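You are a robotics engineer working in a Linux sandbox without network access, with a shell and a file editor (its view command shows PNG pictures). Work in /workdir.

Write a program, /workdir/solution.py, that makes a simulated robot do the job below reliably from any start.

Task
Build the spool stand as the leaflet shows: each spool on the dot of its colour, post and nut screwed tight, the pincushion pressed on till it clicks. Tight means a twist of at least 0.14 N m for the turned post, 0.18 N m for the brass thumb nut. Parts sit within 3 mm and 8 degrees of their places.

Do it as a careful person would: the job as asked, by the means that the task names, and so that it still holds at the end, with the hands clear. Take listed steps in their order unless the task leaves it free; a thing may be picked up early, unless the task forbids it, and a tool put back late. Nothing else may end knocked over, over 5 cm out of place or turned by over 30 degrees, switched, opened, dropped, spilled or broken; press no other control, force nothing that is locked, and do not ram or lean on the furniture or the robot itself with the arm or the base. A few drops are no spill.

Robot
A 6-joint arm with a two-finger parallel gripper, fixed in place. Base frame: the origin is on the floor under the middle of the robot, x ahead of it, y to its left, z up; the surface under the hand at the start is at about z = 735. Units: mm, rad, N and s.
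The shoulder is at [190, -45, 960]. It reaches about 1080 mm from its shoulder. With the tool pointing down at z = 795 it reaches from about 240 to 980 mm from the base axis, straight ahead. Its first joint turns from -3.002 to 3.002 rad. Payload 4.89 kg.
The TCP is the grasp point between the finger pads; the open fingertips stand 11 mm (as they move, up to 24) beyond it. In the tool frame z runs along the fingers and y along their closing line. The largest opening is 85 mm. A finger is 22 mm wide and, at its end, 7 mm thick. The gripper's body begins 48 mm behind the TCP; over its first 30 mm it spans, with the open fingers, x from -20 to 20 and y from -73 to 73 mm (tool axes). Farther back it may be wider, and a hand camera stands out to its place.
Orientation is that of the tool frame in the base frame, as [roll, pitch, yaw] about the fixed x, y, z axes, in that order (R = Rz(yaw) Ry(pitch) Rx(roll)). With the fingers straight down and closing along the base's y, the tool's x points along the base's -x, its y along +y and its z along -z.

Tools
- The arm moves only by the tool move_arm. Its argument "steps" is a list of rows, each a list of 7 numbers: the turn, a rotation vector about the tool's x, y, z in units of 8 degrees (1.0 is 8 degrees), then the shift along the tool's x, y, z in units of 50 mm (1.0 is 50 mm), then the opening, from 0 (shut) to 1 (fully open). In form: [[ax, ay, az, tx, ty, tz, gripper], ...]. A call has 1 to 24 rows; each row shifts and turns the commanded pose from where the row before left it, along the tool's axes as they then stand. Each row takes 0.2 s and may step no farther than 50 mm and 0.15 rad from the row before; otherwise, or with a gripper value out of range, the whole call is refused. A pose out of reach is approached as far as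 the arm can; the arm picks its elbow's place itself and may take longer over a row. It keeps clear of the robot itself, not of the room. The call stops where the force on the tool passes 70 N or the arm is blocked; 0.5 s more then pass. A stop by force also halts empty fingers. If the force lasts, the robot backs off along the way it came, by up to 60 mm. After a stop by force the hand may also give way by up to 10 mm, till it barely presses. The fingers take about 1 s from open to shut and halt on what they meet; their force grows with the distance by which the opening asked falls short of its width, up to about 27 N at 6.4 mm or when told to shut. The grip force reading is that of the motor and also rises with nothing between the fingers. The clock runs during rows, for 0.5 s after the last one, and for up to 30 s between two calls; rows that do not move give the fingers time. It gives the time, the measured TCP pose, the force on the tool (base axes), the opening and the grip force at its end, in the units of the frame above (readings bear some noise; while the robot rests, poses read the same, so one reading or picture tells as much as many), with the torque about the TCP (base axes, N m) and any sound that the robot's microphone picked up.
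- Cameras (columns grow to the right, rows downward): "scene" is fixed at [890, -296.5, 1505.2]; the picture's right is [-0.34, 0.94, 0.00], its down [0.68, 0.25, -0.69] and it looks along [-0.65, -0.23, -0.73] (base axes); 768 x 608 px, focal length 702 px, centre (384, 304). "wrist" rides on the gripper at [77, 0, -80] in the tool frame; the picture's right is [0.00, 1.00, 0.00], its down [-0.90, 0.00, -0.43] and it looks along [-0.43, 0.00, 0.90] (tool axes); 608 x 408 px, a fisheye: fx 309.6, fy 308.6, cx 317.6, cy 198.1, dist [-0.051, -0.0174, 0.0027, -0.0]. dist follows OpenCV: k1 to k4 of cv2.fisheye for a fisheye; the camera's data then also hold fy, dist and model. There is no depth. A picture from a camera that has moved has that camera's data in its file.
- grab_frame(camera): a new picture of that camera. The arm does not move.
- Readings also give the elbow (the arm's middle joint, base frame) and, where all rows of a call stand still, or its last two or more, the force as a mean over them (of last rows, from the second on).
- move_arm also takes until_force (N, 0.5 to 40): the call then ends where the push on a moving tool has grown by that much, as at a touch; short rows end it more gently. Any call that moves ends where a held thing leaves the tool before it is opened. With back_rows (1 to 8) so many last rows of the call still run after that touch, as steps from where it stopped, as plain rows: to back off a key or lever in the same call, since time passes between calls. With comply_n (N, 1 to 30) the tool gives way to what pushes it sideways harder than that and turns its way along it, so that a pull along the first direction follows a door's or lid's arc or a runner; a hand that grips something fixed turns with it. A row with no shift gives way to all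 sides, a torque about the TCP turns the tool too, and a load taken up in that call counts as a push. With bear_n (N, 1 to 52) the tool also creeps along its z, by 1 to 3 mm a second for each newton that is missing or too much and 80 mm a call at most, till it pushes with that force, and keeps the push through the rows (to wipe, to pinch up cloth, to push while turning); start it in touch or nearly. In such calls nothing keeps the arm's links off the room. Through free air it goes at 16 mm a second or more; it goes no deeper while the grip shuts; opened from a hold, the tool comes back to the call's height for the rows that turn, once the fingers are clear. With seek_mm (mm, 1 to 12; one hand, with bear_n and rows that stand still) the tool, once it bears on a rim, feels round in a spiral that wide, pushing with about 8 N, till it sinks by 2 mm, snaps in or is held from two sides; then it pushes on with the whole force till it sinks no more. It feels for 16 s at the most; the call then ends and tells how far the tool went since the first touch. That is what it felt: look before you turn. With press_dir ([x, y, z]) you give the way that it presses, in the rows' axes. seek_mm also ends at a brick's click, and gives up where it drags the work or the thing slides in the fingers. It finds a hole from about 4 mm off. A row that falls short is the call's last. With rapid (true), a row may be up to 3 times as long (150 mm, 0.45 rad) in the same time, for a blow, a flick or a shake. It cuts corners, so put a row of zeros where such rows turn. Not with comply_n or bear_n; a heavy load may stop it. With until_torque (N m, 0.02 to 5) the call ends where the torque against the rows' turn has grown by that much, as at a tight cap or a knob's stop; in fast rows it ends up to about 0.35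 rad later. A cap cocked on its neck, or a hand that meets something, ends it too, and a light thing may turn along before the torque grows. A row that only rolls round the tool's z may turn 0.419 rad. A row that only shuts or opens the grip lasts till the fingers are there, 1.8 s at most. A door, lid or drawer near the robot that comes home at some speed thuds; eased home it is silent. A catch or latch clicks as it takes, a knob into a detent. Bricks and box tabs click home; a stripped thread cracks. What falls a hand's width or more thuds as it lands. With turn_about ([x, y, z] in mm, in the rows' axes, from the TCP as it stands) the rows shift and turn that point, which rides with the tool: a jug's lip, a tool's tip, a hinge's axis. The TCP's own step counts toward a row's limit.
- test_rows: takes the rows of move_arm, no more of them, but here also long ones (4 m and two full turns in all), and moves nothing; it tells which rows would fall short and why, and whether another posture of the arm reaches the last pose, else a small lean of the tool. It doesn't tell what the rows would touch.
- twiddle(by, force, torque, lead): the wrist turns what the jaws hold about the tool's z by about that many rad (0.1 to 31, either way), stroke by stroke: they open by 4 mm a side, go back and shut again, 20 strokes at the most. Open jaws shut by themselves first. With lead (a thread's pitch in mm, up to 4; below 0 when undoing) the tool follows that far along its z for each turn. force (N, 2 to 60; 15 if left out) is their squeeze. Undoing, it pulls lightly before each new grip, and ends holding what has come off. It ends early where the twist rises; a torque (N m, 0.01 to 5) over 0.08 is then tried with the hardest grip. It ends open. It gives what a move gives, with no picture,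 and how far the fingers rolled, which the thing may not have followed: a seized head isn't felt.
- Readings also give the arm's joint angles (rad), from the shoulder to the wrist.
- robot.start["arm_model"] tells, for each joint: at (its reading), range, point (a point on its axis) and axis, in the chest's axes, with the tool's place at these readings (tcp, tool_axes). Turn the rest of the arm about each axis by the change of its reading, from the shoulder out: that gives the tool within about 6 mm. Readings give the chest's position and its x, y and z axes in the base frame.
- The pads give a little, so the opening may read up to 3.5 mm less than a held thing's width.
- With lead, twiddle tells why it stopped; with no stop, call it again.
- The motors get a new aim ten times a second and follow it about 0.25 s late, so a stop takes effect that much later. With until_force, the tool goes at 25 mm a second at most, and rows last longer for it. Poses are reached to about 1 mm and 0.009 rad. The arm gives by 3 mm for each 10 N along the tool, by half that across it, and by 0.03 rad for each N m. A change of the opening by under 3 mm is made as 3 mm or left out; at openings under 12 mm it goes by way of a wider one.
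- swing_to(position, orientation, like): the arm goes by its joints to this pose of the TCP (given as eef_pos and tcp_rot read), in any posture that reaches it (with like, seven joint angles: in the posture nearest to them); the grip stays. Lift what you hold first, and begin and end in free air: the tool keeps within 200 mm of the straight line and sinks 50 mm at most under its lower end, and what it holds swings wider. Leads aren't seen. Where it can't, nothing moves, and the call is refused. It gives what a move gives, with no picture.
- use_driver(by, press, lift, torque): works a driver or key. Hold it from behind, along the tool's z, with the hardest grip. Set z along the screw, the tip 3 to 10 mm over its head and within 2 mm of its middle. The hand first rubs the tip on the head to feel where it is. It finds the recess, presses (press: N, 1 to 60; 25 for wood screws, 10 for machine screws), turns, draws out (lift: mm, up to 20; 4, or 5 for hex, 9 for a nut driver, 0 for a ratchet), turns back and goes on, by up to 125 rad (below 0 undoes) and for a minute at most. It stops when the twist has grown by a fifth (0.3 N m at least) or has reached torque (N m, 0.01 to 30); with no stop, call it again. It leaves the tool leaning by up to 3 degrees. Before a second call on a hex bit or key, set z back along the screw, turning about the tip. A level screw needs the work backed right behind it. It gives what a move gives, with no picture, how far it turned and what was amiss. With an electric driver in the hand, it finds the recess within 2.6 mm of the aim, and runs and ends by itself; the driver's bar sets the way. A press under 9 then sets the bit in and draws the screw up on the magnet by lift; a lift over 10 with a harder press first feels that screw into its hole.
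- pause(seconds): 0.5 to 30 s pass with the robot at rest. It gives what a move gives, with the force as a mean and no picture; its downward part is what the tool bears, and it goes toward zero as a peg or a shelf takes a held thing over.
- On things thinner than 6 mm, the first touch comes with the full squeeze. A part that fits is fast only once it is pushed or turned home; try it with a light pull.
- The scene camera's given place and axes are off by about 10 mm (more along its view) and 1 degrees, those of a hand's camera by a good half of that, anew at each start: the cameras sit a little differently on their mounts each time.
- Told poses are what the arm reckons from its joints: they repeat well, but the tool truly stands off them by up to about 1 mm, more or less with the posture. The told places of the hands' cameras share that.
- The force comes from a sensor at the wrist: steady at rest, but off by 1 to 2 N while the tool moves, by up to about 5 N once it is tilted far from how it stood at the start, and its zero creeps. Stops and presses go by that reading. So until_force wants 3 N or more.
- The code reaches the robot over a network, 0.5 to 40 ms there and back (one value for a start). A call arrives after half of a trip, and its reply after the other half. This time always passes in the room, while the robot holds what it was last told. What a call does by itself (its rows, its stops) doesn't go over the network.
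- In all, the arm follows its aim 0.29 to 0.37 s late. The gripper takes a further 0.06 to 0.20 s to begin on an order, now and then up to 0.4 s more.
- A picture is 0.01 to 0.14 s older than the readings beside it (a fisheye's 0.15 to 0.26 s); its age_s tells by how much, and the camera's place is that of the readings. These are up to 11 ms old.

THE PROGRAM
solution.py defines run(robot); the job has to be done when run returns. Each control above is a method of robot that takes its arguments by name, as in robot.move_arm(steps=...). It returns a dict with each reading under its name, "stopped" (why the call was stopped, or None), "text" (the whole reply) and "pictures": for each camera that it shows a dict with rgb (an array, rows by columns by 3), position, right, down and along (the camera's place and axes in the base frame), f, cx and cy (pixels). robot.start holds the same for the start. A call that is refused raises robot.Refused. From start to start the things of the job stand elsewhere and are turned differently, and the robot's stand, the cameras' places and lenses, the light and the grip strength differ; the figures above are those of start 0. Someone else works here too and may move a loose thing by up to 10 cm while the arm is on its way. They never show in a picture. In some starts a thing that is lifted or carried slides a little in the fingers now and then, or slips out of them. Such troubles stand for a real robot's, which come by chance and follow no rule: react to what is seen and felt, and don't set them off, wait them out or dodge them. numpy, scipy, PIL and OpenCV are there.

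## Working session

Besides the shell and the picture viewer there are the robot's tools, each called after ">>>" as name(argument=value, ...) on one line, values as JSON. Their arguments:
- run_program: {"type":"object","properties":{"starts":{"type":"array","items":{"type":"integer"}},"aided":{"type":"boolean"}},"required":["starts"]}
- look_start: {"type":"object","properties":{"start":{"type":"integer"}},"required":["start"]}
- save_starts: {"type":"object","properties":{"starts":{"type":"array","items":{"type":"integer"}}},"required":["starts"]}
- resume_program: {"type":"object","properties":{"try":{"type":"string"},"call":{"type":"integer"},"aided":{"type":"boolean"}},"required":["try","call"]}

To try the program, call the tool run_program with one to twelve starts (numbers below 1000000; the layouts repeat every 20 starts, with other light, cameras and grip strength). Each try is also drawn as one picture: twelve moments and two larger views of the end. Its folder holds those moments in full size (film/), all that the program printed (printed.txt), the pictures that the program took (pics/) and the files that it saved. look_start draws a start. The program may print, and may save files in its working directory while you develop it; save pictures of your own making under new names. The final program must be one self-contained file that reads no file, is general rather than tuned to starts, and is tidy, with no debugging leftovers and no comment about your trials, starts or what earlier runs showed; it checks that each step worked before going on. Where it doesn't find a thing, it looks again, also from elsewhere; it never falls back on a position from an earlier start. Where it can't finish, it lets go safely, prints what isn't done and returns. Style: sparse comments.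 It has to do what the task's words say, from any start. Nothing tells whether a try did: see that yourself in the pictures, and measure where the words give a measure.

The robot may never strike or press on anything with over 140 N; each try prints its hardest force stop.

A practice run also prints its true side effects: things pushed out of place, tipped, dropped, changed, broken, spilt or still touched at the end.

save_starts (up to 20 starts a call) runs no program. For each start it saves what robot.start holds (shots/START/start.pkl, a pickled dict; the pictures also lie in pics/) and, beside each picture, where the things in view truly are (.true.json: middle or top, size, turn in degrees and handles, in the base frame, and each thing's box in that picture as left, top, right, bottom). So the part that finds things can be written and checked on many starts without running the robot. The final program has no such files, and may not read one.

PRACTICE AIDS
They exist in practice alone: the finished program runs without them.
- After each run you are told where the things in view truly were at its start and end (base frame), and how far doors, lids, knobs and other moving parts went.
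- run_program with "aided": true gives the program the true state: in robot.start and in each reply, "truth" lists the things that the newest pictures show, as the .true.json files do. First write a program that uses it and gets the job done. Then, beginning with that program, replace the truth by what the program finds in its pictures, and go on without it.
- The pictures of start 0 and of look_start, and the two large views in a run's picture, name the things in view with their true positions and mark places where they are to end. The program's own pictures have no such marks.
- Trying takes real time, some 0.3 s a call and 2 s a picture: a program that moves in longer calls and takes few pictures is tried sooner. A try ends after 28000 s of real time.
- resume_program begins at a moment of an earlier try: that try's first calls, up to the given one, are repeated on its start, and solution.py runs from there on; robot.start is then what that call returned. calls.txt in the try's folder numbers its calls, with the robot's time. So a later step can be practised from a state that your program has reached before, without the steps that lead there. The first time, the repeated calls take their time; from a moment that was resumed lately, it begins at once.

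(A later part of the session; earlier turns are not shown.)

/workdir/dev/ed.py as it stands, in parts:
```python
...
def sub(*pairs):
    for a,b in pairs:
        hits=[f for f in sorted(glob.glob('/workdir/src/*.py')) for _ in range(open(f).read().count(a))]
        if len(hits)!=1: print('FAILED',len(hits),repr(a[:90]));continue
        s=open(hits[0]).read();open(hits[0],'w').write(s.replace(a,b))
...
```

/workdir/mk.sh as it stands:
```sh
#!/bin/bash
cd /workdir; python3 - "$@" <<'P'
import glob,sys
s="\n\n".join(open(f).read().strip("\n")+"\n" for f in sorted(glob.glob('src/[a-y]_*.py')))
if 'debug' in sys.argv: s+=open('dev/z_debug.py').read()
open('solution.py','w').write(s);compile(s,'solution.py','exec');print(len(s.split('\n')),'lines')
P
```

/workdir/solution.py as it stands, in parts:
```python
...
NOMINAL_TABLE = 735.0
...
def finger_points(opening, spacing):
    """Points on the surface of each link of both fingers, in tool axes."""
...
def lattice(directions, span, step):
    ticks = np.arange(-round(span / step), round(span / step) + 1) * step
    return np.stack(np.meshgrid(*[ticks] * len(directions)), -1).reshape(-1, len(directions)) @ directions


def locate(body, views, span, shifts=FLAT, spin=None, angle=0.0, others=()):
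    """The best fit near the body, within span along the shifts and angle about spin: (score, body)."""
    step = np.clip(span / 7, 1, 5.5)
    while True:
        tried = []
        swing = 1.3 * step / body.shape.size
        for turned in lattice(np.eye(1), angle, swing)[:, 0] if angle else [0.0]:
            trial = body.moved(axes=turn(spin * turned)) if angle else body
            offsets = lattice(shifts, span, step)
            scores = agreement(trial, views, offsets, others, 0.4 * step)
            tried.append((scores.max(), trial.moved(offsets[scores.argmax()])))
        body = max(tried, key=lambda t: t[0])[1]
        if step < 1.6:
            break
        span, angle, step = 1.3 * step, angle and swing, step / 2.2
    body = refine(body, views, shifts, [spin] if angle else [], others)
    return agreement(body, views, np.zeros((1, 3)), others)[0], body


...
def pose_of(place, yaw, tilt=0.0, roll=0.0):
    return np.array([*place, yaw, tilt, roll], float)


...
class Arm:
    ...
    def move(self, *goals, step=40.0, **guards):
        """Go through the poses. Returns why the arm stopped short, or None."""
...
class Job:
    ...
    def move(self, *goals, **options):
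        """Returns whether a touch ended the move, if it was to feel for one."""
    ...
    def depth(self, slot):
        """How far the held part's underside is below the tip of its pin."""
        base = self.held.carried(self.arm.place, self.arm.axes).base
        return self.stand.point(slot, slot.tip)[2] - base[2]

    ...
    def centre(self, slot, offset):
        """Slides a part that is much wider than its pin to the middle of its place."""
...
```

```bash
cd /workdir; cat src/i_room.py
```

```text
# ---------------------------------------------------------------- planning

YAWS = np.arange(-17, 9) * PI / 12
TABLE_SPAN, SURE, HOVER = 440.0, 0.33, 55.0
# Where a standing part is gripped: at which height, and how far the fingertips reach past it.
GRIPS = {POST: (75, 12), NUT: (24, 12), TIER: (17, 6.5), BOBBIN: (7, 5), THIMBLE: (14, 8),
         CUSHION: (10, 7.5), **dict.fromkeys(SPOOLS, (28, 11.5))}
LYING_GRIPS = {POST: 55, NUT: 23, BOBBIN: 6, THIMBLE: 11, CUSHION: 17, **dict.fromkeys(SPOOLS, 22)}
REVERSIBLE = {BOBBIN, *SPOOLS}


def grip_width(shape):
    return 2 * float(shape.girth(GRIPS[shape][0]))


def upright_tilt(held):
    """The hand's tilt at which the held part stands upright."""
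    return np.arctan2(held.axis[0], -held.axis[2])


def pose_holding(held, base, yaw, tilt):
    return pose_of(base - hand_axes(yaw, tilt) @ held.base, yaw, tilt)


def kept_above(pose, level, *openings):
    """The pose, raised if the fingers would touch a surface at this level."""
    fingers = np.concatenate([cloud for opening in openings for cloud in finger_points(opening, 50)])
    return raised(pose, max(level + 2 - pose[2] - (fingers @ hand_axes(*pose[3:])[2]).min(), 0))


class Room:
    """What stands on the table, and which hand poses keep clear of it."""

    def __init__(self, arm, stand, views):
        self.arm, self.stand = arm, stand
        self.level = stand.centre[2] - FOOT_TOP
        self.loose, self.sure, self.refuted, self.ground = [], set(), [], None
        self.take_stock(views, stand.centre, TABLE_SPAN)
        self.ground = Ground(views, stand.centre, self.level, self.bodies())
        self.loose = [body for body in self.loose if self.on_table(body)]

    def bodies(self, without=None):
        return self.stand.bodies() + [body for body in self.loose if body is not without]

    def obstacles(self, without=None):
        pins = [Body(cylinder(TIER_RING + 2, 25), body.base) for body in self.loose
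                if body.shape is TIER and body is not without]
        return self.bodies(without) + self.stand.bare_pins() + pins

    def missing(self, shape):
        return (sum(slot.shape is shape and not slot.filled for slot in self.stand.slots)
                - sum(body.shape is shape for body in self.loose))

    def on_table(self, body):
        """False for the likenesses of parts that the leaflet shows."""
        return self.ground is None or self.ground.room(body.middle) > -20

    def plausible(self, score, body):
        refuted = any(other.shape is body.shape and norm(other.middle - body.middle) < 5
                      for other in self.refuted)
        return (score > (SURE if refuted else 0.17) and self.on_table(body)
                and all(other.distance(body.middle) > 5 for other in self.bodies()))

    def note(self, body, sure=True):
        self.loose.append(body)
        if sure:
            self.sure.add(body)

    def refute(self, body):
        self.loose.remove(body)
        self.refuted.append(body)

    def take_stock(self, views, centre, span, level=None):
        """Brings the list of loose parts up to date with the pictures."""
        for body in list(self.loose):
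            seen = best_views(views, body.middle, 4)
            if (len(seen) > 1 and norm((body.middle - centre)[:2]) < span
                    and locate(body, seen, 4, others=self.bodies(body))[0] < 0.08):
                self.loose.remove(body)
        for shape in sorted(GRIPS, key=lambda shape: -shape.size):
            fits = []
            for lean in LEANS[shape]:
                sure = sum(fit[0] > SURE and self.plausible(*fit) for fit in fits)
                if sure < self.missing(shape):
                    fits += search(shape, lean, views, level or self.level, centre, span,
                                   self.bodies())
            for score, body in sorted(fits, key=lambda fit: -fit[0]):
                if self.missing(shape) > 0 and self.plausible(score, body):
                    self.note(body, score > SURE)

    def gaps(self, pose, opening, obstacles, held=None):
        """How far the arm stays from the table, the things that belong there, and each obstacle."""
        balls = hand_balls(round(opening))
        if held:
            balls = np.r_[balls, held.balls()]
        points, radii = pose[:3] + balls[:, :3] @ hand_axes(*pose[3:]).T, balls[:, 3]
        joints = self.arm.posture(pose)
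        if joints is not None:
            links = self.arm.links(joints)
            points, radii = np.r_[points, links], np.r_[radii, np.full(len(links), LINK_RADIUS)]
        gaps = [(points[:, 2] - radii).min() - self.level,
                (self.ground.distance(points) - radii).min()]
        for body in obstacles:
            near = norm(points - body.middle) - radii < body.shape.size + 30
            if near.any():
                gaps.append((body.distance(points[near]) - radii[near]).min())
        return np.array(gaps)

    def crowding(self, pose, opening, obstacles, rise=50):
        """A cost for coming straight down to this pose: 0 with room all round."""
        above = raised(pose, rise)
        strain = max(self.arm.strain(pose), self.arm.strain(above))
        if strain == np.inf:
            return strain
        gaps = np.r_[self.gaps(pose, opening, obstacles), self.gaps(above, opening, obstacles)[2:]]
        return (strain + (np.maximum(10 - gaps[1:], 0) ** 2).sum()
                + 100 * np.clip(1.5 - gaps, 0, None).sum())

    def grasps(self, body):
        """Ways to take the part: (penalty, (yaw, tilt, roll), height of the grip, bite)."""
        shape = body.shape
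        if not body.lying:
            return [(100 * abs(tilt), (yaw, tilt, 0), *GRIPS[shape])
                    for yaw in YAWS for tilt in (0, 0.3, -0.3)]
        height, toward = LYING_GRIPS[shape], np.arctan2(body.axis[1], body.axis[0])
        ends = (0, 1) if shape in REVERSIBLE else (0,)
        # Taken at a slant, a lying part can be stood up; taken otherwise it is only moved.
        slant = PI / 4 if shape in (POST, NUT) else min(np.arccos(body.axis[2]) - 0.57, 1.1)
        heights = (height, 35, 72, 20) if shape is POST else (height,)
        return ([(0, (toward + k * PI, slant, 0), height, 6.5)
                 for k in range(-3, 3) if k % 2 in ends]
                + [(150 + 50 * abs(tilt) + 150 * abs(roll) + 2 * abs(h - height),
                    (toward + k * PI, tilt, roll), h, 8)
                   for k in range(-2, 3) for h in heights
                   for tilt in (0, 0.4, -0.4, 0.7) for roll in (0, 0.2, -0.2, 0.35, -0.35)])

    def best_grasp(self, body):
        """The cheapest way to take the part: (cost, pose, opening)."""
        obstacles, width = self.obstacles(body), grip_width(body.shape)
        best = (np.inf, None, None)
        for penalty, angles, height, bite in sorted(self.grasps(body)):
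            place = body.at(height) - hand_axes(*angles)[:, 2] * (fingertip(width) - bite)
            for spare in (16, 9):
                cost = penalty + 2 * abs(angles[0] - self.arm.pose[3]) + 6 * (16 - spare)
                if cost < best[0]:
                    pose = kept_above(pose_of(place, *angles), body.lowest, width, width + spare)
                    cost += self.crowding(pose, width + spare, obstacles)
                if cost < best[0]:
                    best = (cost, pose, width + spare)
        return best

    def feasible_grasp(self, body):
        """The best grasp that the arm manages: (pose, opening)."""
        while True:
            _, pose, opening = self.best_grasp(body)
            if pose is None:
                self.arm.barred.clear()
                self.refute(body)
                raise Trouble(f"the {body.shape.name} is out of reach")
            above = self.route(raised(pose, HOVER), opening, None)[-1]
            if self.arm.manages([above, raised(pose, HOVER), pose]):
                return pose, opening
            self.arm.barred.append(pose)

    def best_placing(self, slot, held, yaws):
        """The yaw for putting the part on: clear of the rest, with the camera on the outside."""
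        obstacles, inward = self.obstacles(), self.stand.direction(slot) + PI

        def cost(yaw):
            pose = pose_holding(held, self.stand.point(slot, slot.rest), yaw, upright_tilt(held))
            view = 30 * (1 - np.cos(yaw - inward)) if slot.ring else 3 * abs(yaw + 1.2)
            return view + self.crowding(pose, grip_width(slot.shape) + 10, obstacles, 70)

        return min((cost(yaw), yaw) for yaw in yaws)

    def free_place(self, held, tilt):
        """A pose for putting the held part down on bare table, where it is easy to take again."""
        shape, obstacles = held.shape, self.obstacles()
        spots = self.stand.centre - FOOT_TOP * UP + lattice(FLAT, 320, 20)
        space = np.min([self.ground.room(spots) - 25]
                       + [body.distance(spots + 10 * UP) for body in obstacles], 0)
        worth = np.minimum(space, shape.size + 45) - 0.04 * norm(spots - self.arm.place)
        best = (np.inf, None)
        for _ in range(6):
            spot, lack = spots[worth.argmax()], -3 * worth.max()
            worth[norm(spots - spot) < 50] = -np.inf
            for yaw in YAWS[::2]:
                axis = hand_axes(yaw, tilt) @ held.axis
                body = resting(shape, spot, self.level, np.arctan2(norm(axis[:2]), axis[2]),
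                               np.arctan2(axis[1], axis[0]))
                pose = kept_above(pose_holding(held, body.base, yaw, tilt), self.level,
                                  self.arm.width)
                cost = (lack + 3 * abs(yaw - self.arm.pose[3])
                        + self.crowding(pose, self.arm.width + 14, obstacles))
                if cost < best[0] and body.lying:
                    cost += self.best_grasp(body)[0]
                if cost < best[0]:
                    best = (cost, pose, body)
        if best[1] is None:
            raise Trouble("there is no free place on the table")
        return best[1:]

    def lifted(self, pose, opening, held, strain=0.0):
        """The pose, within reach and raised till the hand is well clear of everything."""
        pose, obstacles = self.arm.nearest(pose, strain), self.obstacles()
        while self.gaps(pose, opening, obstacles, held).min() < 20 and pose[2] < self.level + 360:
            pose = self.arm.nearest(raised(pose, 10), strain)
        return pose

    def route(self, goal, opening, held):
        """Poses from above the hand to above the goal, high enough to pass over everything."""
        start = self.arm.pose
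        change = goal - start
        count = int(max(norm(change[:2]) / 30, norm(change[3:]) / 0.125)) + 2
        strain = min(max(self.arm.strain(start), self.arm.strain(goal)), 200) + 10
        path = np.array([self.lifted(pose, opening, held, strain)
                         for pose in np.linspace(start, goal, count)])
        steps = np.abs(np.arange(count)[:, None] - np.arange(count))
        heights = (path[:, 2] - 25 * np.maximum(steps - 1, 0)).max(1)
        path[:, 2] = np.minimum(np.maximum.accumulate(heights),
                                np.maximum.accumulate(heights[::-1])[::-1])
        return [self.arm.nearest(pose, strain) for pose in path]
```

```bash
cd /workdir; cat src/j_job.py
```

```text
# ---------------------------------------------------------------- the job

SURVEY = [(-260, 120, 0), (-260, -100, 0), (0, -100, 0), (240, -100, 0), (240, 120, 0),
          (0, 120, 0), (190, -150, PI), (-130, -150, PI)]
CALIBRATION = [(-1.57, 0.6), (-3.6, 0), (-2.1, -0.35), (-0.5, 0), (1.1, 0.1)]
PECKS = 1.2 * np.array([(0, 0), (-1, 0), (1, 0), (0, 1), (0, -1), (-2, 0), (2, 0),
                        (-1, 1), (1, 1), (-1, -1), (1, -1)])
# How much farther from the camera a held part looks than it is.
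PARALLAX = {POST: -0.6, NUT: -0.7, THIMBLE: -0.7, CUSHION: 0.6}
TWISTS = {POST: 0.17, NUT: 0.22}  # N m: the least that counts as tight
SEATED_TWIST = 0.32
PITCH = 1.25
NUT_DRAG = 0.015  # how far the tier turns along as the nut is tightened


def facing(direction):
    """The yaw for this direction that is farthest from the wrist's limits."""
    return wrap(direction + 1.2) - 1.2


class Job:
    def __init__(self, robot):
        self.robot, self.arm = robot, Arm(robot)
        self.mount, self.tint = np.zeros(6), None
        self.stand = self.room = self.held = self.missed_at = self.unreached = None
        place, axes = View(robot.start["pictures"]["wrist"]).told
        self.camera = (place - self.arm.place) @ self.arm.axes, self.arm.axes.T @ axes

    # Moving

    @property
    def spread(self):
        return max(self.arm.width, self.arm.opening)

    def move(self, *goals, **options):
        """Returns whether a touch ended the move, if it was to feel for one."""
        stop = self.arm.move(*goals, **options)
        self.check_hold(stop)
        if stop == "out of reach":
            self.unreached = np.array(goals[-1])
            raise OutOfReach("the arm did not reach")
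        if stop and "until_force" not in options:
            raise Trouble(f"the arm stopped: {stop}")
        return bool(stop)

    def check_hold(self, stop=None):
        if self.held and ("left the tool" in (stop or "")
                          or self.arm.width < grip_width(self.held.shape) - 7):
            name, self.held, self.missed_at = self.held.shape.name, None, self.arm.place
            raise Trouble(f"the {name} slipped out")

    def travel(self, goal):
        """Goes over everything to the goal. Where the arm gets stuck, it draws in and goes on."""
        for _ in range(3):
            try:
                return self.fly(goal)
            except OutOfReach:
                inward, tilt = unit(EASY - self.arm.pose[:2]), self.arm.pose[4]
                self.arm.move(self.arm.pose + [*(40 * inward), 10, 0, -0.25 * tilt, 0])
        self.fly(goal)

    def fly(self, goal):
        if self.room is None:
            return self.move(goal)
        path = self.room.route(goal, self.spread, self.held)
        for leg in path[:1], path[1:], [goal]:
            if np.abs(np.array(leg) - self.arm.pose).max() > 1e-6:
                self.move(*leg)

    def rise(self, height):
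        self.move(raised(self.arm.pose, height), step=20)

    def release(self):
        self.held = None
        self.arm.grip(self.arm.width + 11)

    # Looking

    def look(self):
        self.arm.wait()
        self.check_hold()
        view = View(self.robot.grab_frame(camera="wrist")["pictures"]["wrist"], self.mount)
        axes = view.told[1] @ self.camera[1].T
        self.arm.sync((view.told[0] - axes @ self.camera[0], axes))
        view.mask_hand((self.arm.place, axes), self.arm.width, 12 if self.tint is None else 3)
        if self.tint is not None:
            view.balance(self.tint)
        return view

    def look_from(self, place, yaw, tilt):
        """A picture with the camera at this place, or as near to it as the arm reaches."""
        pose = self.arm.nearest(pose_of(place - hand_axes(yaw, tilt) @ self.camera[0], yaw, tilt))
        self.travel(self.room.lifted(pose, self.spread, self.held) if self.room else pose)
        return self.look()

    def look_at(self, point, distance, yaw, tilt):
        place = point - distance * hand_axes(yaw, tilt) @ [-0.35, 0, 0.937]
        return self.look_from(place, yaw, tilt)

    def survey(self, centre, yaw=-PI / 2):
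        self.arm.opening = 0
        above = np.r_[centre[:2], NOMINAL_TABLE + 395]
        return [self.look_from(above + [x, y, 0], facing(yaw + about), 0.25)
                for x, y, about in SURVEY]

    def begin(self):
        """Finds the foot, calibrates the hand's camera on it, and takes stock of the table."""
        views = [View(picture) for picture in self.robot.start["pictures"].values()]
        centre, span = self.arm.place, 700
        for attempt in range(4):
            self.move(pose_of([*self.arm.place[:2], NOMINAL_TABLE + 325], self.arm.pose[3]))
            score, *foot = max(spot_foot(view, centre, span) for view in views)
            if score > 0.6:
                centre = np.array(foot[:2])
            else:
                centre = centre + 0.5 * (self.robot.start["pictures"]["scene"]["position"][:2] - centre[:2])
            views, span = self.survey(centre), 440
            score, *foot = max(spot_foot(view, centre, 120) for view in best_views(
                views, np.r_[centre, NOMINAL_TABLE], 3))
            if score < 0.7:
                continue
            foot = np.insert(foot, 2, NOMINAL_TABLE + FOOT_TOP)
            self.arm.opening = 85
            close = [self.look_at(foot[:3], 200, *angles) for angles in CALIBRATION]
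            foot, mount, quality = calibrate(views + close, foot)
            if quality > 0.5:
                break
        else:
            raise Trouble("the foot was not found")
        self.mount, self.tint, views = mount, table_tint(close, foot), views + close
        for view in views:
            view.remount(mount)
            view.mask_hand(view.hand, view.opening, 3)
            view.balance(self.tint)
        self.stand = Stand(foot)
        self.room = Room(self.arm, self.stand, views)

    def look_round(self):
        """Searches about the place where a part went missing."""
        spot, self.missed_at = np.r_[self.missed_at[:2], self.room.level], None
        self.travel(self.arm.nearest(raised(self.arm.pose, 30), self.arm.strain(self.arm.pose)))
        self.arm.opening = 0
        views = [self.look_at(spot, 270, yaw, 0) for yaw in (-2.7, -1.2, 0.3)]
        self.room.take_stock(views, spot, 150)

    def look_for(self, shape):
        """Searches the whole table and then the stand, from other sides each time."""
        room, centre = self.room, self.stand.centre
        for yaw in -3.3, -PI / 2, 0.2:
            if self.known(shape):
                return
            views = self.survey(centre, yaw)
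            room.take_stock(views, centre, TABLE_SPAN)
            if not any(body in room.sure for body in self.known(shape)):
                views += [self.look_at(centre, 260, about, 0.35) for about in (-3.6, -2.1, -0.6, 1)]
                room.take_stock(views, centre, 130)
                room.take_stock(views, centre, FOOT_RADIUS, centre[2])
                if self.stand.tier.filled:
                    room.take_stock(views, centre, TIER.radius, centre[2] + TIER_SEAT + 7.5)
        if not self.known(shape):
            raise Lost(f"the {shape.name} was not found")

    def known(self, shape):
        return [body for body in self.room.loose if body.shape is shape]

    def confirm(self, body):
        """Measures a loose part anew from close by."""
        view, others = self.look(), self.room.bodies(body)
        trials = [body, body.moved(axes=turn(PI * UP))][:1 + body.lying]
        score, seen = max((locate(trial, [view], 14, FLAT, UP, 0.3 * body.lying, others)
                           for trial in trials), key=lambda fit: fit[0])
        least = max(1.15 * score, 0.3)
        for lean in LEANS[body.shape] if score < 0.5 else ():
            other = locate_resting(body.shape, body.middle, body.lowest, lean, [view], 14, others)
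            if other[0] > least:
                (score, seen), least = other, other[0]
        if score < (0.16 if body in self.room.sure else 0.27):
            self.room.refute(body)
            if body in self.room.sure:
                self.missed_at = body.middle
            raise Trouble(f"the {body.shape.name} is not where it was")
        self.room.loose.remove(body)
        self.room.note(seen)
        return seen

    def track(self, view):
        """Follows the held part if it has slid in the fingers. Returns it as it is in the room."""
        body, views = self.held.carried(*view.hand), [view.unmasked()]
        (x, y, z), others = view.hand[1].T, self.stand.bodies() + self.stand.bare_pins()
        ways = (2, z), (18, z), (max(18, 0.35 * body.shape.height), UP)
        near, *slides = (locate(body, views, span, way[None], others=others) for span, way in ways)
        slid = max(slides, key=lambda fit: fit[0])
        score, fit = slid if slid[0] > max(1.4 * near[0], 0.22) else near
        free = locate(fit, views, 7, np.array([x, z]), y, 0.25, others)
        if free[0] > max(1.8 * score, 0.33):
            score, fit = free
        if score > 0.15 and norm(fit.base - body.base) > 1.0:
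            body, self.held = fit, fit.within(*view.hand)
        return body

    def sight(self):
        """Measures the held part and the stand anew."""
        view = self.look()
        others = [self.track(view)] if self.held else []
        if not self.stand.sight(view, others):
            pose, before = self.arm.pose, self.stand.centre.copy()
            self.find_stand()
            if norm(self.stand.centre - before) > 4:
                raise Trouble("the stand has been moved")
            self.travel(pose)
        return view

    def find_stand(self):
        views = [self.look_from(self.stand.centre - 360 * hand_axes(yaw, 0.3)[:, 2], yaw, 0.3)
                 for yaw in (-3.3, -1.4, 0.5)]
        for view in views if self.held else []:
            view.mask([self.held.balls()[:, :3]], 8)
        self.stand.seek(views)
        for view in views * 2:
            self.stand.sight(view)

    # Handling

    def take(self, shape):
        if self.missed_at is not None:
            self.look_round()
        if not self.known(shape):
            self.look_for(shape)
        body = min(self.known(shape), key=lambda b: (b not in self.room.sure, b.lying))
        for measured in range(4):
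            pose, opening = self.room.feasible_grasp(body)
            off = raised(pose, HOVER) - self.arm.pose
            if measured and norm(off[:3]) < 15 and norm(off[3:]) < 0.2 or measured == 3:
                break
            self.arm.opening = opening
            self.travel(raised(pose, HOVER))
            body = self.confirm(body)
        self.arm.opening = opening
        self.move(raised(pose, HOVER - 3))
        if self.move(pose, step=5, until_force=5):
            if self.arm.place[2] > pose[2] + 3:
                self.move(raised(pose, HOVER), step=20)
                self.arm.barred.append(pose)
                raise Trouble(f"the hand met something on its way to the {shape.name}")
            self.rise(1)
        self.room.loose.remove(body)
        if abs(self.arm.grip(0) - grip_width(shape)) > 4.5:
            self.missed_at = body.middle
            self.arm.grip(opening)
            self.rise(HOVER)
            raise Trouble(f"the {shape.name} was not caught")
        view = self.look()
        side = self.arm.axes[:, 1] * [1, 1, 0]
        body = body.moved(side * ((self.arm.place - body.middle) @ self.arm.axes[:, 1]))
        body = locate(body, [view.unmasked()], 3, FLAT, UP, 0.1 * body.lying)[1]
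        if shape in REVERSIBLE and body.axis @ self.arm.axes[:, 2] > 0:
            body = Body(shape, body.at(shape.height), -body.axis)
        self.held = body.within(*view.hand)
        self.arm.barred.clear()

    def set_down(self):
        """Puts the held part on bare table: standing if the grip allows it, else lying."""
        shape, tilt = self.held.shape, upright_tilt(self.held)
        if abs(tilt) < (1.3 if shape is CUSHION else 0.72):  # the pincushion rights itself
            tilt = np.clip(tilt, -0.6, 0.6)
        else:
            tilts = [wrap(tilt + side * lean) for lean in sorted(LEANS[shape]) for side in (1, -1)]
            tilt = min(tilts, key=lambda t: max(-0.65 - t, t - 0.85, 0))
        pose, body = self.room.free_place(self.held, tilt)
        self.travel(raised(pose, 20))
        self.move(pose, step=2, until_force=4)
        self.release()
        self.room.note(body if body.lying else resting(shape, body.middle, body.lowest))
        self.rise(HOVER)

    def fetch(self, shape):
        """Gets the part into a grip in which it can be held upright."""
        for _ in range(4):
            if not self.held:
                self.take(shape)
            if abs(upright_tilt(self.held)) < (0.95 if shape in TWISTS else 0.45):
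                return
            self.set_down()
        raise Trouble(f"the {shape.name} could not be stood up")

    def depth(self, slot):
        """How far the held part's underside is below the tip of its pin."""
        base = self.held.carried(self.arm.place, self.arm.axes).base
        return self.stand.point(slot, slot.tip)[2] - base[2]

    def lower(self, slot, bottom):
        """Goes down till the part stops sinking, giving way where it rubs on the pin."""
        for _ in range(5):
            before = self.depth(slot)
            if not self.move(bottom, step=1, until_force=4) or self.depth(slot) < max(before + 1, 2):
                return
            bottom[:2] = self.arm.pose[:2]

    def engaged(self, slot):
        self.track(self.look())
        return self.depth(slot) > 0.55 * (slot.tip - slot.rest)

    def insert(self, slot):
        """Lowers the held part over its pin, and lets go only once it has sunk onto it."""
        yaws = YAWS
        if slot.shape is CUSHION:
            view = self.look()
            seam = seam_direction(self.held.carried(*view.hand), view)
            yaws = YAWS[::3] + wrap(self.arm.pose[3] + self.stand.red - seam - YAWS[0], PI / 4)
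        cost, yaw = self.room.best_placing(slot, self.held, yaws)
        if cost == np.inf:
            raise Trouble("the stand is out of reach with this grip")

        def pose(height, aside=(0, 0)):
            base = self.stand.point(slot, height) + turn(yaw * UP) @ [*aside, 0]
            return pose_holding(self.held, base, yaw, upright_tilt(self.held))

        # The tier would hide the stand, so it is held to one side for the first look.
        self.travel(pose(slot.tip + 22, (85 * (slot.shape is TIER), 0)))
        self.sight()
        self.move(pose(slot.tip + 22))
        for aside in (PECKS if slot.ring else 2 * PECKS[:5]) + [PARALLAX.get(slot.shape, 0), 0]:
            self.move(pose(slot.tip + 6, aside), step=5, until_force=5)
            self.sight()
            self.move(pose(slot.tip + 4, aside), step=2)
            bottom = kept_above(pose(slot.rest - 1.5, aside),
                                self.stand.point(slot, slot.rest)[2] - 1.5, self.arm.width)
            self.lower(slot, bottom)
            sunk = -np.inf
            while not self.engaged(slot):
                if slot.ring or self.depth(slot) < sunk + 2:
                    break
                sunk = self.depth(slot)
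                self.check_hold(self.arm.feel_round())
            else:
                return
        raise Trouble(f"the {slot.shape.name} did not go onto its pin")

    def seen_at(self, slot, view):
        body = self.stand.body(slot)
        others = [b for b in self.stand.bodies() if norm(b.base - body.base) > 1e-6]
        score, seen = locate(body, [view], 4, others=others)
        offset = seen.base - body.base
        return offset if score > 0.13 and norm(offset) < (4.8 if score > 0.3 else 2.6) else None

    def check(self, slot):
        """The part's offset from its pin, or None if it cannot be seen there from any side."""
        offset = self.seen_at(slot, self.sight())
        for yaw in facing(self.stand.direction(slot) + PI + np.array([0.5, -0.5])):
            if offset is None:
                self.look_at(self.stand.body(slot).middle, 170, np.clip(yaw, -3.9, 1.5), 0.3)
                offset = self.seen_at(slot, self.sight())
        return offset

    def put_on(self, slot):
        self.arm.clicked = False
        self.insert(slot)
        if slot.shape is CUSHION:
            force, slot.done = self.press(), self.arm.clicked
            if force < 10 and not slot.done:
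                raise Trouble("the pincushion did not meet the nut")
        self.release()
        slot.height = slot.seat if slot.done else slot.rest
        self.rise(35)

    def grip_from_above(self, slot, yaw, offset=0.0):
        """Brings the open fingers down around a part on the stand."""
        (height, bite), width = GRIPS[slot.shape], grip_width(slot.shape)
        height += slot.height - bite + fingertip(width)

        def pose():
            return pose_of(self.stand.point(slot, height) + offset, yaw)

        self.arm.opening = width + 14
        self.travel(raised(pose(), 40))
        self.sight()
        self.move(raised(pose(), 35))
        if self.move(pose(), step=5, until_force=5):
            self.rise(40)
            raise Trouble(f"the hand met the {slot.shape.name}")

    def screw(self, slot):
        middle_yaw = self.arm.reading["joint angles"][0]
        if slot.height > slot.seat:
            self.grip_from_above(slot, middle_yaw)
            for _ in range(6):
                self.arm.reading = self.robot.twiddle(by=31, force=15, torque=0.08, lead=PITCH)
                if self.arm.reading["stopped"]:
                    break
            self.arm.sync()
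            slot.height = slot.seat
            self.rise(40)
        self.grip_from_above(slot, middle_yaw)
        twist = self.tighten(TWISTS[slot.shape])
        self.rise(40)
        if twist < TWISTS[slot.shape]:
            slot.height = slot.seat + 0.5
            raise Trouble(f"the {slot.shape.name} is not tight")

    def twist(self):
        twists = []
        for _ in range(3):
            self.arm.wait()
            twists.append(self.arm.reading["torque"][2])
        return np.mean(twists)

    def tighten(self, least):
        """Turns the part in small steps till it resists enough. Returns the greatest twist."""
        opening, zero, twists = self.arm.opening, self.twist(), [0.0]
        self.arm.grip(0)
        for _ in range(40):
            self.move(self.arm.pose - [0, 0, 0, 0.024, 0, 0])
            twists.append(self.twist() - zero)
            slipping = len(twists) > 24 and least < max(twists) < max(twists[:-16]) + 0.01
            if twists[-1] > SEATED_TWIST or slipping:
                break
        self.arm.grip(opening)
        return max(twists)

    def measure_twist(self):
        stand = self.stand
        for yaw in facing(self.arm.pose[3] + np.arange(4) * 1.5):
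            self.look_at(stand.point(stand.tier, TIER_SEAT), 200, yaw, 0)
            if stand.sight_pins(self.sight(), FIFTH / 2):
                stand.twist = wrap(stand.twist, FIFTH)
                return
        raise Trouble("the upper tier's pins were not found")

    def turn_tier(self):
        """Pushes the tier round by a pin till one of its pins points to the red dot."""
        stand, play, way = self.stand, 0.13, 0

        def astride(angle):
            point = stand.centre + TIER_RING * heading(angle) + (TIER_SEAT + 37) * UP
            return pose_of(point, angle + PI)

        for attempt in range(8):
            self.arm.opening = 16
            self.measure_twist()
            error = NUT_DRAG - stand.twist
            if abs(error) < 0.02 + 0.004 * attempt:
                return
            play, way = np.clip(play + error * way, 0.05, 0.25), np.sign(error)
            pin = wrap(stand.red + stand.twist + PI + 1.2, FIFTH) - PI - 1.2
            self.travel(raised(astride(pin), 35))
            if not self.move(astride(pin), step=5, until_force=5):
                arc = np.linspace(pin, pin + error + way * play, 8)
                self.move(*map(astride, arc), step=2, until_force=8)
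                self.move(astride(self.arm.pose[3] - PI - way * play), step=2)
                stand.twist = NUT_DRAG
            self.rise(35)
        raise Trouble("the upper tier did not turn")

    def centre(self, slot, offset):
        """Slides a part that is much wider than its pin to the middle of its place."""
        for attempt in range(4):
            if norm(offset) < 1.2 + 0.2 * attempt:
                return
            self.grip_from_above(slot, facing(self.stand.direction(slot) + PI), offset)
            opening = self.arm.opening
            self.arm.grip(0)
            self.move(self.arm.pose - [*offset, 0, 0, 0])
            self.arm.grip(opening)
            self.rise(35)
            offset = self.check(slot)
            if offset is None:
                break
        raise Trouble(f"the {slot.shape.name} is not in the middle of its place")

    def press(self):
        """Presses straight down in small steps till it clicks. Returns the last force."""
        start, zero, force = self.arm.reading["eef_pos"][2], self.arm.reading["force"][2], 0
        while not self.arm.clicked and force < 54 and self.arm.reading["eef_pos"][2] > start - 6:
            self.move(raised(self.arm.pose, -1.5))
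            force = self.arm.reading["force"][2] - zero
        self.move(pose_of(self.arm.reading["eef_pos"], *self.arm.pose[3:]))
        return force

    def press_with_fingertips(self, slot):
        top = pose_of(self.stand.point(slot, slot.rest + slot.shape.height + fingertip(0)), -1.2)
        self.arm.opening, self.arm.clicked = 0, False
        self.travel(raised(top, 15))
        self.move(raised(top, -6), step=1, until_force=4)
        self.press()
        self.rise(35)
        if not self.arm.clicked:
            raise Trouble("the pincushion did not click")
        slot.height = slot.seat

    def fill(self, slot):
        if not slot.filled:
            self.fetch(slot.shape)
            self.put_on(slot)
        offset = self.check(slot)
        if offset is None:
            self.missed_at, slot.height, slot.done = self.stand.point(slot, 0), None, False
            raise Trouble(f"the {slot.shape.name} is not on its pin")
        if slot.shape is TIER or slot.shape is NUT and slot.height == slot.rest:
            self.turn_tier()
        if slot.shape in TWISTS:
            self.screw(slot)
            if self.check(slot) is None:
                slot.height = slot.rest
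                raise Trouble(f"the {slot.shape.name} is not screwed down")
        if slot.shape is NUT:
            self.measure_twist()
        if slot.shape is THIMBLE:
            self.centre(slot, offset)
        if slot.shape is CUSHION and not slot.done:
            self.press_with_fingertips(slot)
        slot.done = True

    def recover(self, slot, regrip):
        """After a mishap at its pin, the part may sit there after all."""
        at_pin = norm((self.arm.place - self.stand.point(slot, 0))[:2]) < 60
        if self.held and regrip:
            self.set_down()
        if at_pin and not self.held and not slot.filled:
            slot.height = slot.rest
            if self.check(slot) is None:
                slot.height = None

    def build(self):
        self.begin()
        for slot in self.stand.slots:
            for attempt in range(1, 15):
                try:
                    if attempt > 1:
                        self.recover(slot, attempt % 3 == 0)
                    self.fill(slot)
                    break
                except Trouble as trouble:
                    print(f"{slot.shape.name}: {trouble}")
                    if isinstance(trouble, OutOfReach):
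                        self.arm.barred.append(self.unreached)
            else:
                raise Lost(f"the {slot.shape.name} could not be put in place")

    def withdraw(self):
        """Puts down what the hand still holds and lifts the hand clear."""
        for _ in range(3):
            try:
                if self.held:
                    self.set_down()
                clear = pose_of([*self.arm.place[:2], NOMINAL_TABLE + 320], self.arm.pose[3])
                self.travel(self.arm.nearest(clear))
                return
            except Trouble as trouble:
                print(trouble)


def run(robot):
    job = Job(robot)
    try:
        job.build()
    except (Trouble, Lost, robot.Refused) as trouble:
        print(f"Stopping: {trouble}")
    job.withdraw()
    left = [slot.shape.name for slot in job.stand.slots if not slot.done] if job.stand else ["all"]
    print("Not done: " + ", ".join(left) if left else "The spool stand is built.")
```

```bash
cd /workdir/dev; cat ed.py; cat > e11.py <<'E'
from ed import *
sub(("""    return np.stack(np.meshgrid(*[ticks] * len(directions)), -1).reshape(-1, len(directions)) @ directions
""","""    grid = np.stack(np.meshgrid(*[ticks] * len(directions)), -1)
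    return grid.reshape(-1, len(directions)) @ directions
"""),
('''"""The best fit near the body, within span along the shifts and angle about spin: (score, body)."""''',
 '''"""The best fit within span along the shifts and within angle about spin: (score, body)."""'''),
("""    fingers = np.concatenate([cloud for opening in openings for cloud in finger_points(opening, 50)])
""","""    fingers = np.concatenate([cloud for gap in openings for cloud in finger_points(gap, 50)])
"""),
("""                centre = centre + 0.5 * (self.robot.start["pictures"]["scene"]["position"][:2] - centre[:2])
""","""                centre = (centre[:2] + self.robot.start["pictures"]["scene"]["position"][:2]) / 2
"""),
("""            if not self.move(bottom, step=1, until_force=4) or self.depth(slot) < max(before + 1, 2):
""","""            touched = self.move(bottom, step=1, until_force=4)
            if not touched or self.depth(slot) < max(before + 1, 2):
"""),
("        for attempt in range(4):\n            self.move(pose_of([*self.arm.place[:2], NOMINAL_TABLE + 325]","        for _ in range(4):\n            self.move(pose_of([*self.arm.place[:2], NOMINAL_TABLE + 325]"),
)
E
python3 e11.py; cd ..; ./mk.sh; awk 'length>100{print FILENAME": "FNR": "length}' solution.py; python3 -m pyflakes solution.py 2>&1 | head; grep -n "open(\|pickle\|truth" solution.py
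```

```text
import glob
def sub(*pairs):
    for a,b in pairs:
        hits=[f for f in sorted(glob.glob('/workdir/src/*.py')) for _ in range(open(f).read().count(a))]
        if len(hits)!=1: print('FAILED',len(hits),repr(a[:90]));continue
        s=open(hits[0]).read();open(hits[0],'w').write(s.replace(a,b))
def span(a,b,new):
    for f in sorted(glob.glob('/workdir/src/*.py')):
        s=open(f).read()
        if a in s:
            i=s.index(a);j=s.index(b,i+1) if b else len(s);open(f,'w').write(s[:i]+new+s[j:]);return
    print('FAILED span',a)
1841 lines
python3.13: No module named pyflakes
```

>>> run_program(starts=[110,109,113,100,102])

```text
start 110: the program ran to its end; ended at 1306 s after 834 calls; force stops 0; side effects: none; picture: runs/038_start110/film.png
truly, at the start (base frame, mm): red wooden spool middle [535.0, -414.0, 755.0], turned -101.0 degrees; orange wooden spool middle [518.0, -513.0, 755.0], turned -112.0 degrees; yellow wooden spool middle [496.0, -319.0, 755.0], turned 134.0 degrees; green wooden spool middle [468.0, -419.0, 755.0], turned -150.0 degrees; blue wooden spool middle [513.0, -647.0, 755.0], turned -86.0 degrees; purple wooden spool middle [317.0, -607.0, 755.0], turned 137.0 degrees; upper tier middle [156.0, -495.0, 747.0], turned -111.0 degrees; wound steel bobbin middle [372.0, -355.0, 741.0], turned 66.0 degrees; wound steel bobbin middle [594.0, -534.0, 741.0], turned 68.0 degrees; wound steel bobbin middle [268.0, -358.0, 741.0], turned -82.0 degrees; wound steel bobbin middle [313.0, -335.0, 741.0], turned -84.0 degrees; china thimble middle [39.0, -552.0, 747.0], turned 42.0 degrees; turned post middle [138.0, -646.0, 750.0], turned -11.0 degrees; brass thumb nut middle [178.0, -341.0,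 749.0], turned 153.0 degrees; pincushion top middle [96.0, -373.0, 754.0], turned 76.0 degrees; stand foot middle [350.0, -485.0, 763.0], turned 180.0 degrees
truly, at the end (base frame, mm): red wooden spool middle [351.0, -430.0, 779.0], turned -130.0 degrees; orange wooden spool middle [303.0, -457.0, 779.0], turned 7.0 degrees; yellow wooden spool middle [302.0, -512.0, 779.0], turned 5.0 degrees; green wooden spool middle [350.0, -540.0, 779.0], turned -84.0 degrees; blue wooden spool middle [397.0, -514.0, 779.0], turned -42.0 degrees; purple wooden spool middle [399.0, -457.0, 779.0], turned -179.0 degrees; upper tier middle [350.0, -486.0, 857.0], turned -37.0 degrees; wound steel bobbin middle [350.0, -444.0, 858.0], turned 81.0 degrees; wound steel bobbin middle [374.0, -519.0, 858.0], turned 126.0 degrees; wound steel bobbin middle [310.0, -473.0, 858.0], turned 8.0 degrees; wound steel bobbin middle [324.0, -518.0, 858.0], turned -11.0 degrees; china thimble middle [389.0, -472.0, 864.0], turned 73.0 degrees; turned post middle [350.0, -485.0, 820.0], turned 15.0 degrees; brass thumb nut middle [350.0, -485.0, 891.0], turned 89.0 degrees; pincushion top middle [350.0, -485.0, 924.0], turned 179.0 degrees; stand foot middle [350.0, -485.0, 763.0], turned 179.0 degrees
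yellow spool: the yellow spool slipped out
yellow spool: the hand met something on its way to the yellow spool
yellow spool: the hand met something on its way to the yellow spool
yellow spool: the hand met something on its way to the yellow spool
The spool stand is built.

start 109: the program ran to its end; ended at 1200 s after 709 calls; force stops 0; side effects: none; picture: runs/038_start109/film.png
truly, at the start (base frame, mm): red wooden spool middle [565.0, -468.0, 755.0], turned 30.0 degrees; orange wooden spool middle [429.0, -472.0, 755.0], turned -91.0 degrees; yellow wooden spool middle [503.0, -746.0, 755.0], turned -27.0 degrees; green wooden spool middle [706.0, -566.0, 755.0], turned -79.0 degrees; blue wooden spool middle [689.0, -507.0, 755.0], turned -132.0 degrees; purple wooden spool middle [745.0, -668.0, 755.0], turned 164.0 degrees; upper tier middle [315.0, -590.0, 747.0], turned -180.0 degrees; wound steel bobbin middle [358.0, -427.0, 741.0], turned -34.0 degrees; wound steel bobbin middle [617.0, -678.0, 741.0], turned -76.0 degrees; wound steel bobbin middle [609.0, -401.0, 741.0], turned -122.0 degrees; wound steel bobbin middle [684.0, -723.0, 741.0], turned -104.0 degrees; china thimble middle [481.0, -472.0, 747.0], turned -176.0 degrees; turned post middle [195.0, -727.0, 750.0], turned 161.0 degrees; brass thumb nut middle [351.0, -495.0, 749.0], turned -174.0 degrees; pincushion top middle [173.0, -445.0, 754.0], turned 55.0 degrees; stand foot middle [500.0, -585.0, 763.0], turned 180.0 degrees
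truly, at the end (base frame, mm): red wooden spool middle [500.0, -531.0, 779.0], turned -111.0 degrees; orange wooden spool middle [454.0, -557.0, 779.0], turned 29.0 degrees; yellow wooden spool middle [453.0, -612.0, 779.0], turned 32.0 degrees; green wooden spool middle [500.0, -639.0, 779.0], turned -39.0 degrees; blue wooden spool middle [547.0, -613.0, 779.0], turned -58.0 degrees; purple wooden spool middle [549.0, -557.0, 779.0], turned 59.0 degrees; upper tier middle [501.0, -585.0, 857.0], turned 36.0 degrees; wound steel bobbin middle [501.0, -543.0, 858.0], turned -54.0 degrees; wound steel bobbin middle [476.0, -618.0, 858.0], turned -13.0 degrees; wound steel bobbin middle [461.0, -572.0, 858.0], turned -50.0 degrees; wound steel bobbin middle [525.0, -619.0, 858.0], turned 165.0 degrees; china thimble middle [540.0, -572.0, 864.0], turned -132.0 degrees; turned post middle [500.0, -585.0, 820.0], turned -23.0 degrees; brass thumb nut middle [500.0, -585.0, 891.0], turned 97.0 degrees; pincushion top middle [500.0, -585.0, 924.0], turned 135.0 degrees; stand foot middle [500.0, -585.0, 763.0], turned 179.0 degrees
red spool: the red spool is not where it was
The spool stand is built.

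start 113: the program ran to its end; ended at 1210 s after 729 calls; force stops 0; side effects: none; picture: runs/038_start113/film.png
truly, at the start (base frame, mm): red wooden spool middle [594.0, -543.0, 755.0], turned 70.0 degrees; orange wooden spool middle [418.0, -693.0, 755.0], turned 47.0 degrees; yellow wooden spool middle [442.0, -426.0, 755.0], turned 10.0 degrees; green wooden spool middle [540.0, -484.0, 755.0], turned -39.0 degrees; blue wooden spool middle [651.0, -540.0, 755.0], turned 12.0 degrees; purple wooden spool middle [644.0, -684.0, 755.0], turned -147.0 degrees; upper tier middle [182.0, -559.0, 747.0], turned -81.0 degrees; wound steel bobbin middle [666.0, -459.0, 741.0], turned -150.0 degrees; wound steel bobbin middle [521.0, -713.0, 741.0], turned -176.0 degrees; wound steel bobbin middle [618.0, -610.0, 741.0], turned 138.0 degrees; wound steel bobbin middle [523.0, -619.0, 741.0], turned -125.0 degrees; china thimble middle [296.0, -655.0, 747.0], turned 134.0 degrees; turned post middle [147.0, -706.0, 750.0], turned -47.0 degrees; brass thumb nut middle [30.0, -460.0, 749.0], turned 163.0 degrees; pincushion top middle [217.0, -417.0, 754.0], turned 107.0 degrees; grooved post middle [35.0, -620.0, 806.0], turned 180.0 degrees
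truly, at the end (base frame, mm): red wooden spool middle [400.0, -480.0, 779.0], turned 85.0 degrees; orange wooden spool middle [352.0, -507.0, 779.0], turned 167.0 degrees; yellow wooden spool middle [353.0, -562.0, 779.0], turned 39.0 degrees; green wooden spool middle [399.0, -590.0, 779.0], turned 19.0 degrees; blue wooden spool middle [447.0, -564.0, 779.0], turned 180.0 degrees; purple wooden spool middle [448.0, -508.0, 779.0], turned -144.0 degrees; upper tier middle [399.0, -535.0, 857.0], turned 36.0 degrees; wound steel bobbin middle [399.0, -493.0, 858.0], turned -150.0 degrees; wound steel bobbin middle [360.0, -521.0, 858.0], turned -100.0 degrees; wound steel bobbin middle [423.0, -569.0, 858.0], turned -165.0 degrees; wound steel bobbin middle [375.0, -569.0, 858.0], turned -65.0 degrees; china thimble middle [438.0, -521.0, 864.0], turned -150.0 degrees; turned post middle [400.0, -535.0, 820.0], turned 15.0 degrees; brass thumb nut middle [400.0, -535.0, 891.0], turned 113.0 degrees; pincushion top middle [400.0, -535.0, 924.0], turned -135.0 degrees; stand foot middle [400.0, -535.0, 763.0], turned 180.0 degrees
blue spool: the blue spool was not caught
The spool stand is built.

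start 100: the program ran to its end; ended at 27 s after 29 calls; force stops 0; side effects: none; picture: runs/038_start100/film.png
truly, at the start (base frame, mm): red wooden spool middle [479.0, -517.0, 755.0], turned 24.0 degrees; orange wooden spool middle [318.0, -690.0, 755.0], turned 39.0 degrees; yellow wooden spool middle [494.0, -411.0, 755.0], turned 90.0 degrees; green wooden spool middle [466.0, -464.0, 755.0], turned 6.0 degrees; blue wooden spool middle [566.0, -421.0, 755.0], turned 162.0 degrees; purple wooden spool middle [497.0, -671.0, 755.0], turned 86.0 degrees; upper tier middle [159.0, -562.0, 747.0], turned -177.0 degrees; wound steel bobbin middle [613.0, -647.0, 741.0], turned 156.0 degrees; wound steel bobbin middle [412.0, -356.0, 741.0], turned -22.0 degrees; wound steel bobbin middle [240.0, -439.0, 741.0], turned -104.0 degrees; wound steel bobbin middle [537.0, -493.0, 741.0], turned 101.0 degrees; china thimble middle [187.0, -644.0, 747.0], turned 92.0 degrees; turned post middle [41.0, -641.0, 750.0], turned -29.0 degrees; brass thumb nut middle [304.0, -366.0, 749.0], turned 32.0 degrees; pincushion top middle [153.0, -380.0, 754.0], turned -91.0 degrees; lantern leaflet middle [-260.0, -834.0, 868.0], turned 180.0 degrees
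truly, at the end (base frame, mm): red wooden spool middle [479.0, -517.0, 755.0], turned 24.0 degrees; orange wooden spool middle [318.0, -690.0, 755.0], turned 39.0 degrees; yellow wooden spool middle [494.0, -411.0, 755.0], turned 90.0 degrees; green wooden spool middle [466.0, -464.0, 755.0], turned 6.0 degrees; blue wooden spool middle [566.0, -421.0, 755.0], turned 162.0 degrees; purple wooden spool middle [497.0, -671.0, 755.0], turned 86.0 degrees; upper tier middle [159.0, -562.0, 747.0], turned -177.0 degrees; wound steel bobbin middle [613.0, -647.0, 741.0], turned 156.0 degrees; wound steel bobbin middle [412.0, -356.0, 741.0], turned -22.0 degrees; wound steel bobbin middle [240.0, -439.0, 741.0], turned -104.0 degrees; wound steel bobbin middle [537.0, -493.0, 741.0], turned 101.0 degrees; china thimble middle [187.0, -644.0, 747.0], turned 92.0 degrees; turned post middle [41.0, -641.0, 750.0], turned -29.0 degrees; brass thumb nut middle [304.0, -366.0, 749.0], turned 32.0 degrees; pincushion top middle [153.0, -380.0, 754.0], turned -91.0 degrees; lantern leaflet middle [-260.0, -834.0, 868.0], turned 180.0 degrees
Stopping: the arm did not reach
the arm did not reach
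the arm did not reach
the arm did not reach
Not done: all

start 102: the program ran to its end; ended at 1179 s after 751 calls; force stops 0; side effects: none; picture: runs/038_start102/film.png
truly, at the start (base frame, mm): red wooden spool middle [449.0, -504.0, 755.0], turned -59.0 degrees; orange wooden spool middle [527.0, -669.0, 755.0], turned -67.0 degrees; yellow wooden spool middle [535.0, -594.0, 755.0], turned 65.0 degrees; green wooden spool middle [449.0, -359.0, 755.0], turned -17.0 degrees; blue wooden spool middle [292.0, -693.0, 755.0], turned -159.0 degrees; purple wooden spool middle [478.0, -606.0, 755.0], turned -43.0 degrees; upper tier middle [141.0, -432.0, 747.0], turned -9.0 degrees; wound steel bobbin middle [393.0, -413.0, 741.0], turned -56.0 degrees; wound steel bobbin middle [386.0, -369.0, 741.0], turned -91.0 degrees; wound steel bobbin middle [473.0, -670.0, 741.0], turned 111.0 degrees; wound steel bobbin middle [513.0, -778.0, 741.0], turned -41.0 degrees; china thimble middle [347.0, -655.0, 747.0], turned 67.0 degrees; turned post middle [109.0, -665.0, 750.0], turned 180.0 degrees; brass thumb nut middle [175.0, -619.0, 749.0], turned -132.0 degrees; pincushion top middle [256.0, -394.0, 754.0], turned -32.0 degrees; stand foot middle [300.0, -535.0, 763.0], turned 180.0 degrees
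truly, at the end (base frame, mm): red wooden spool middle [300.0, -481.0, 779.0], turned -75.0 degrees; orange wooden spool middle [252.0, -508.0, 779.0], turned 53.0 degrees; green wooden spool middle [300.0, -590.0, 779.0], turned 43.0 degrees; blue wooden spool middle [348.0, -563.0, 779.0], turned -100.0 degrees; purple wooden spool middle [347.0, -507.0, 779.0], turned -43.0 degrees; upper tier middle [300.0, -535.0, 857.0], turned 109.0 degrees; wound steel bobbin middle [299.0, -494.0, 858.0], turned -56.0 degrees; wound steel bobbin middle [260.0, -523.0, 858.0], turned -16.0 degrees; wound steel bobbin middle [277.0, -569.0, 858.0], turned -174.0 degrees; wound steel bobbin middle [326.0, -569.0, 858.0], turned -130.0 degrees; china thimble middle [339.0, -521.0, 864.0], turned 127.0 degrees; turned post middle [300.0, -535.0, 820.0], turned 15.0 degrees; brass thumb nut middle [300.0, -535.0, 891.0], turned 72.0 degrees; pincushion top middle [300.0, -535.0, 924.0], turned 46.0 degrees; stand foot middle [300.0, -535.0, 763.0], turned 180.0 degrees; spool stand leaflet middle [258.0, -862.0, 868.0], turned -175.0 degrees
The spool stand is built.
```

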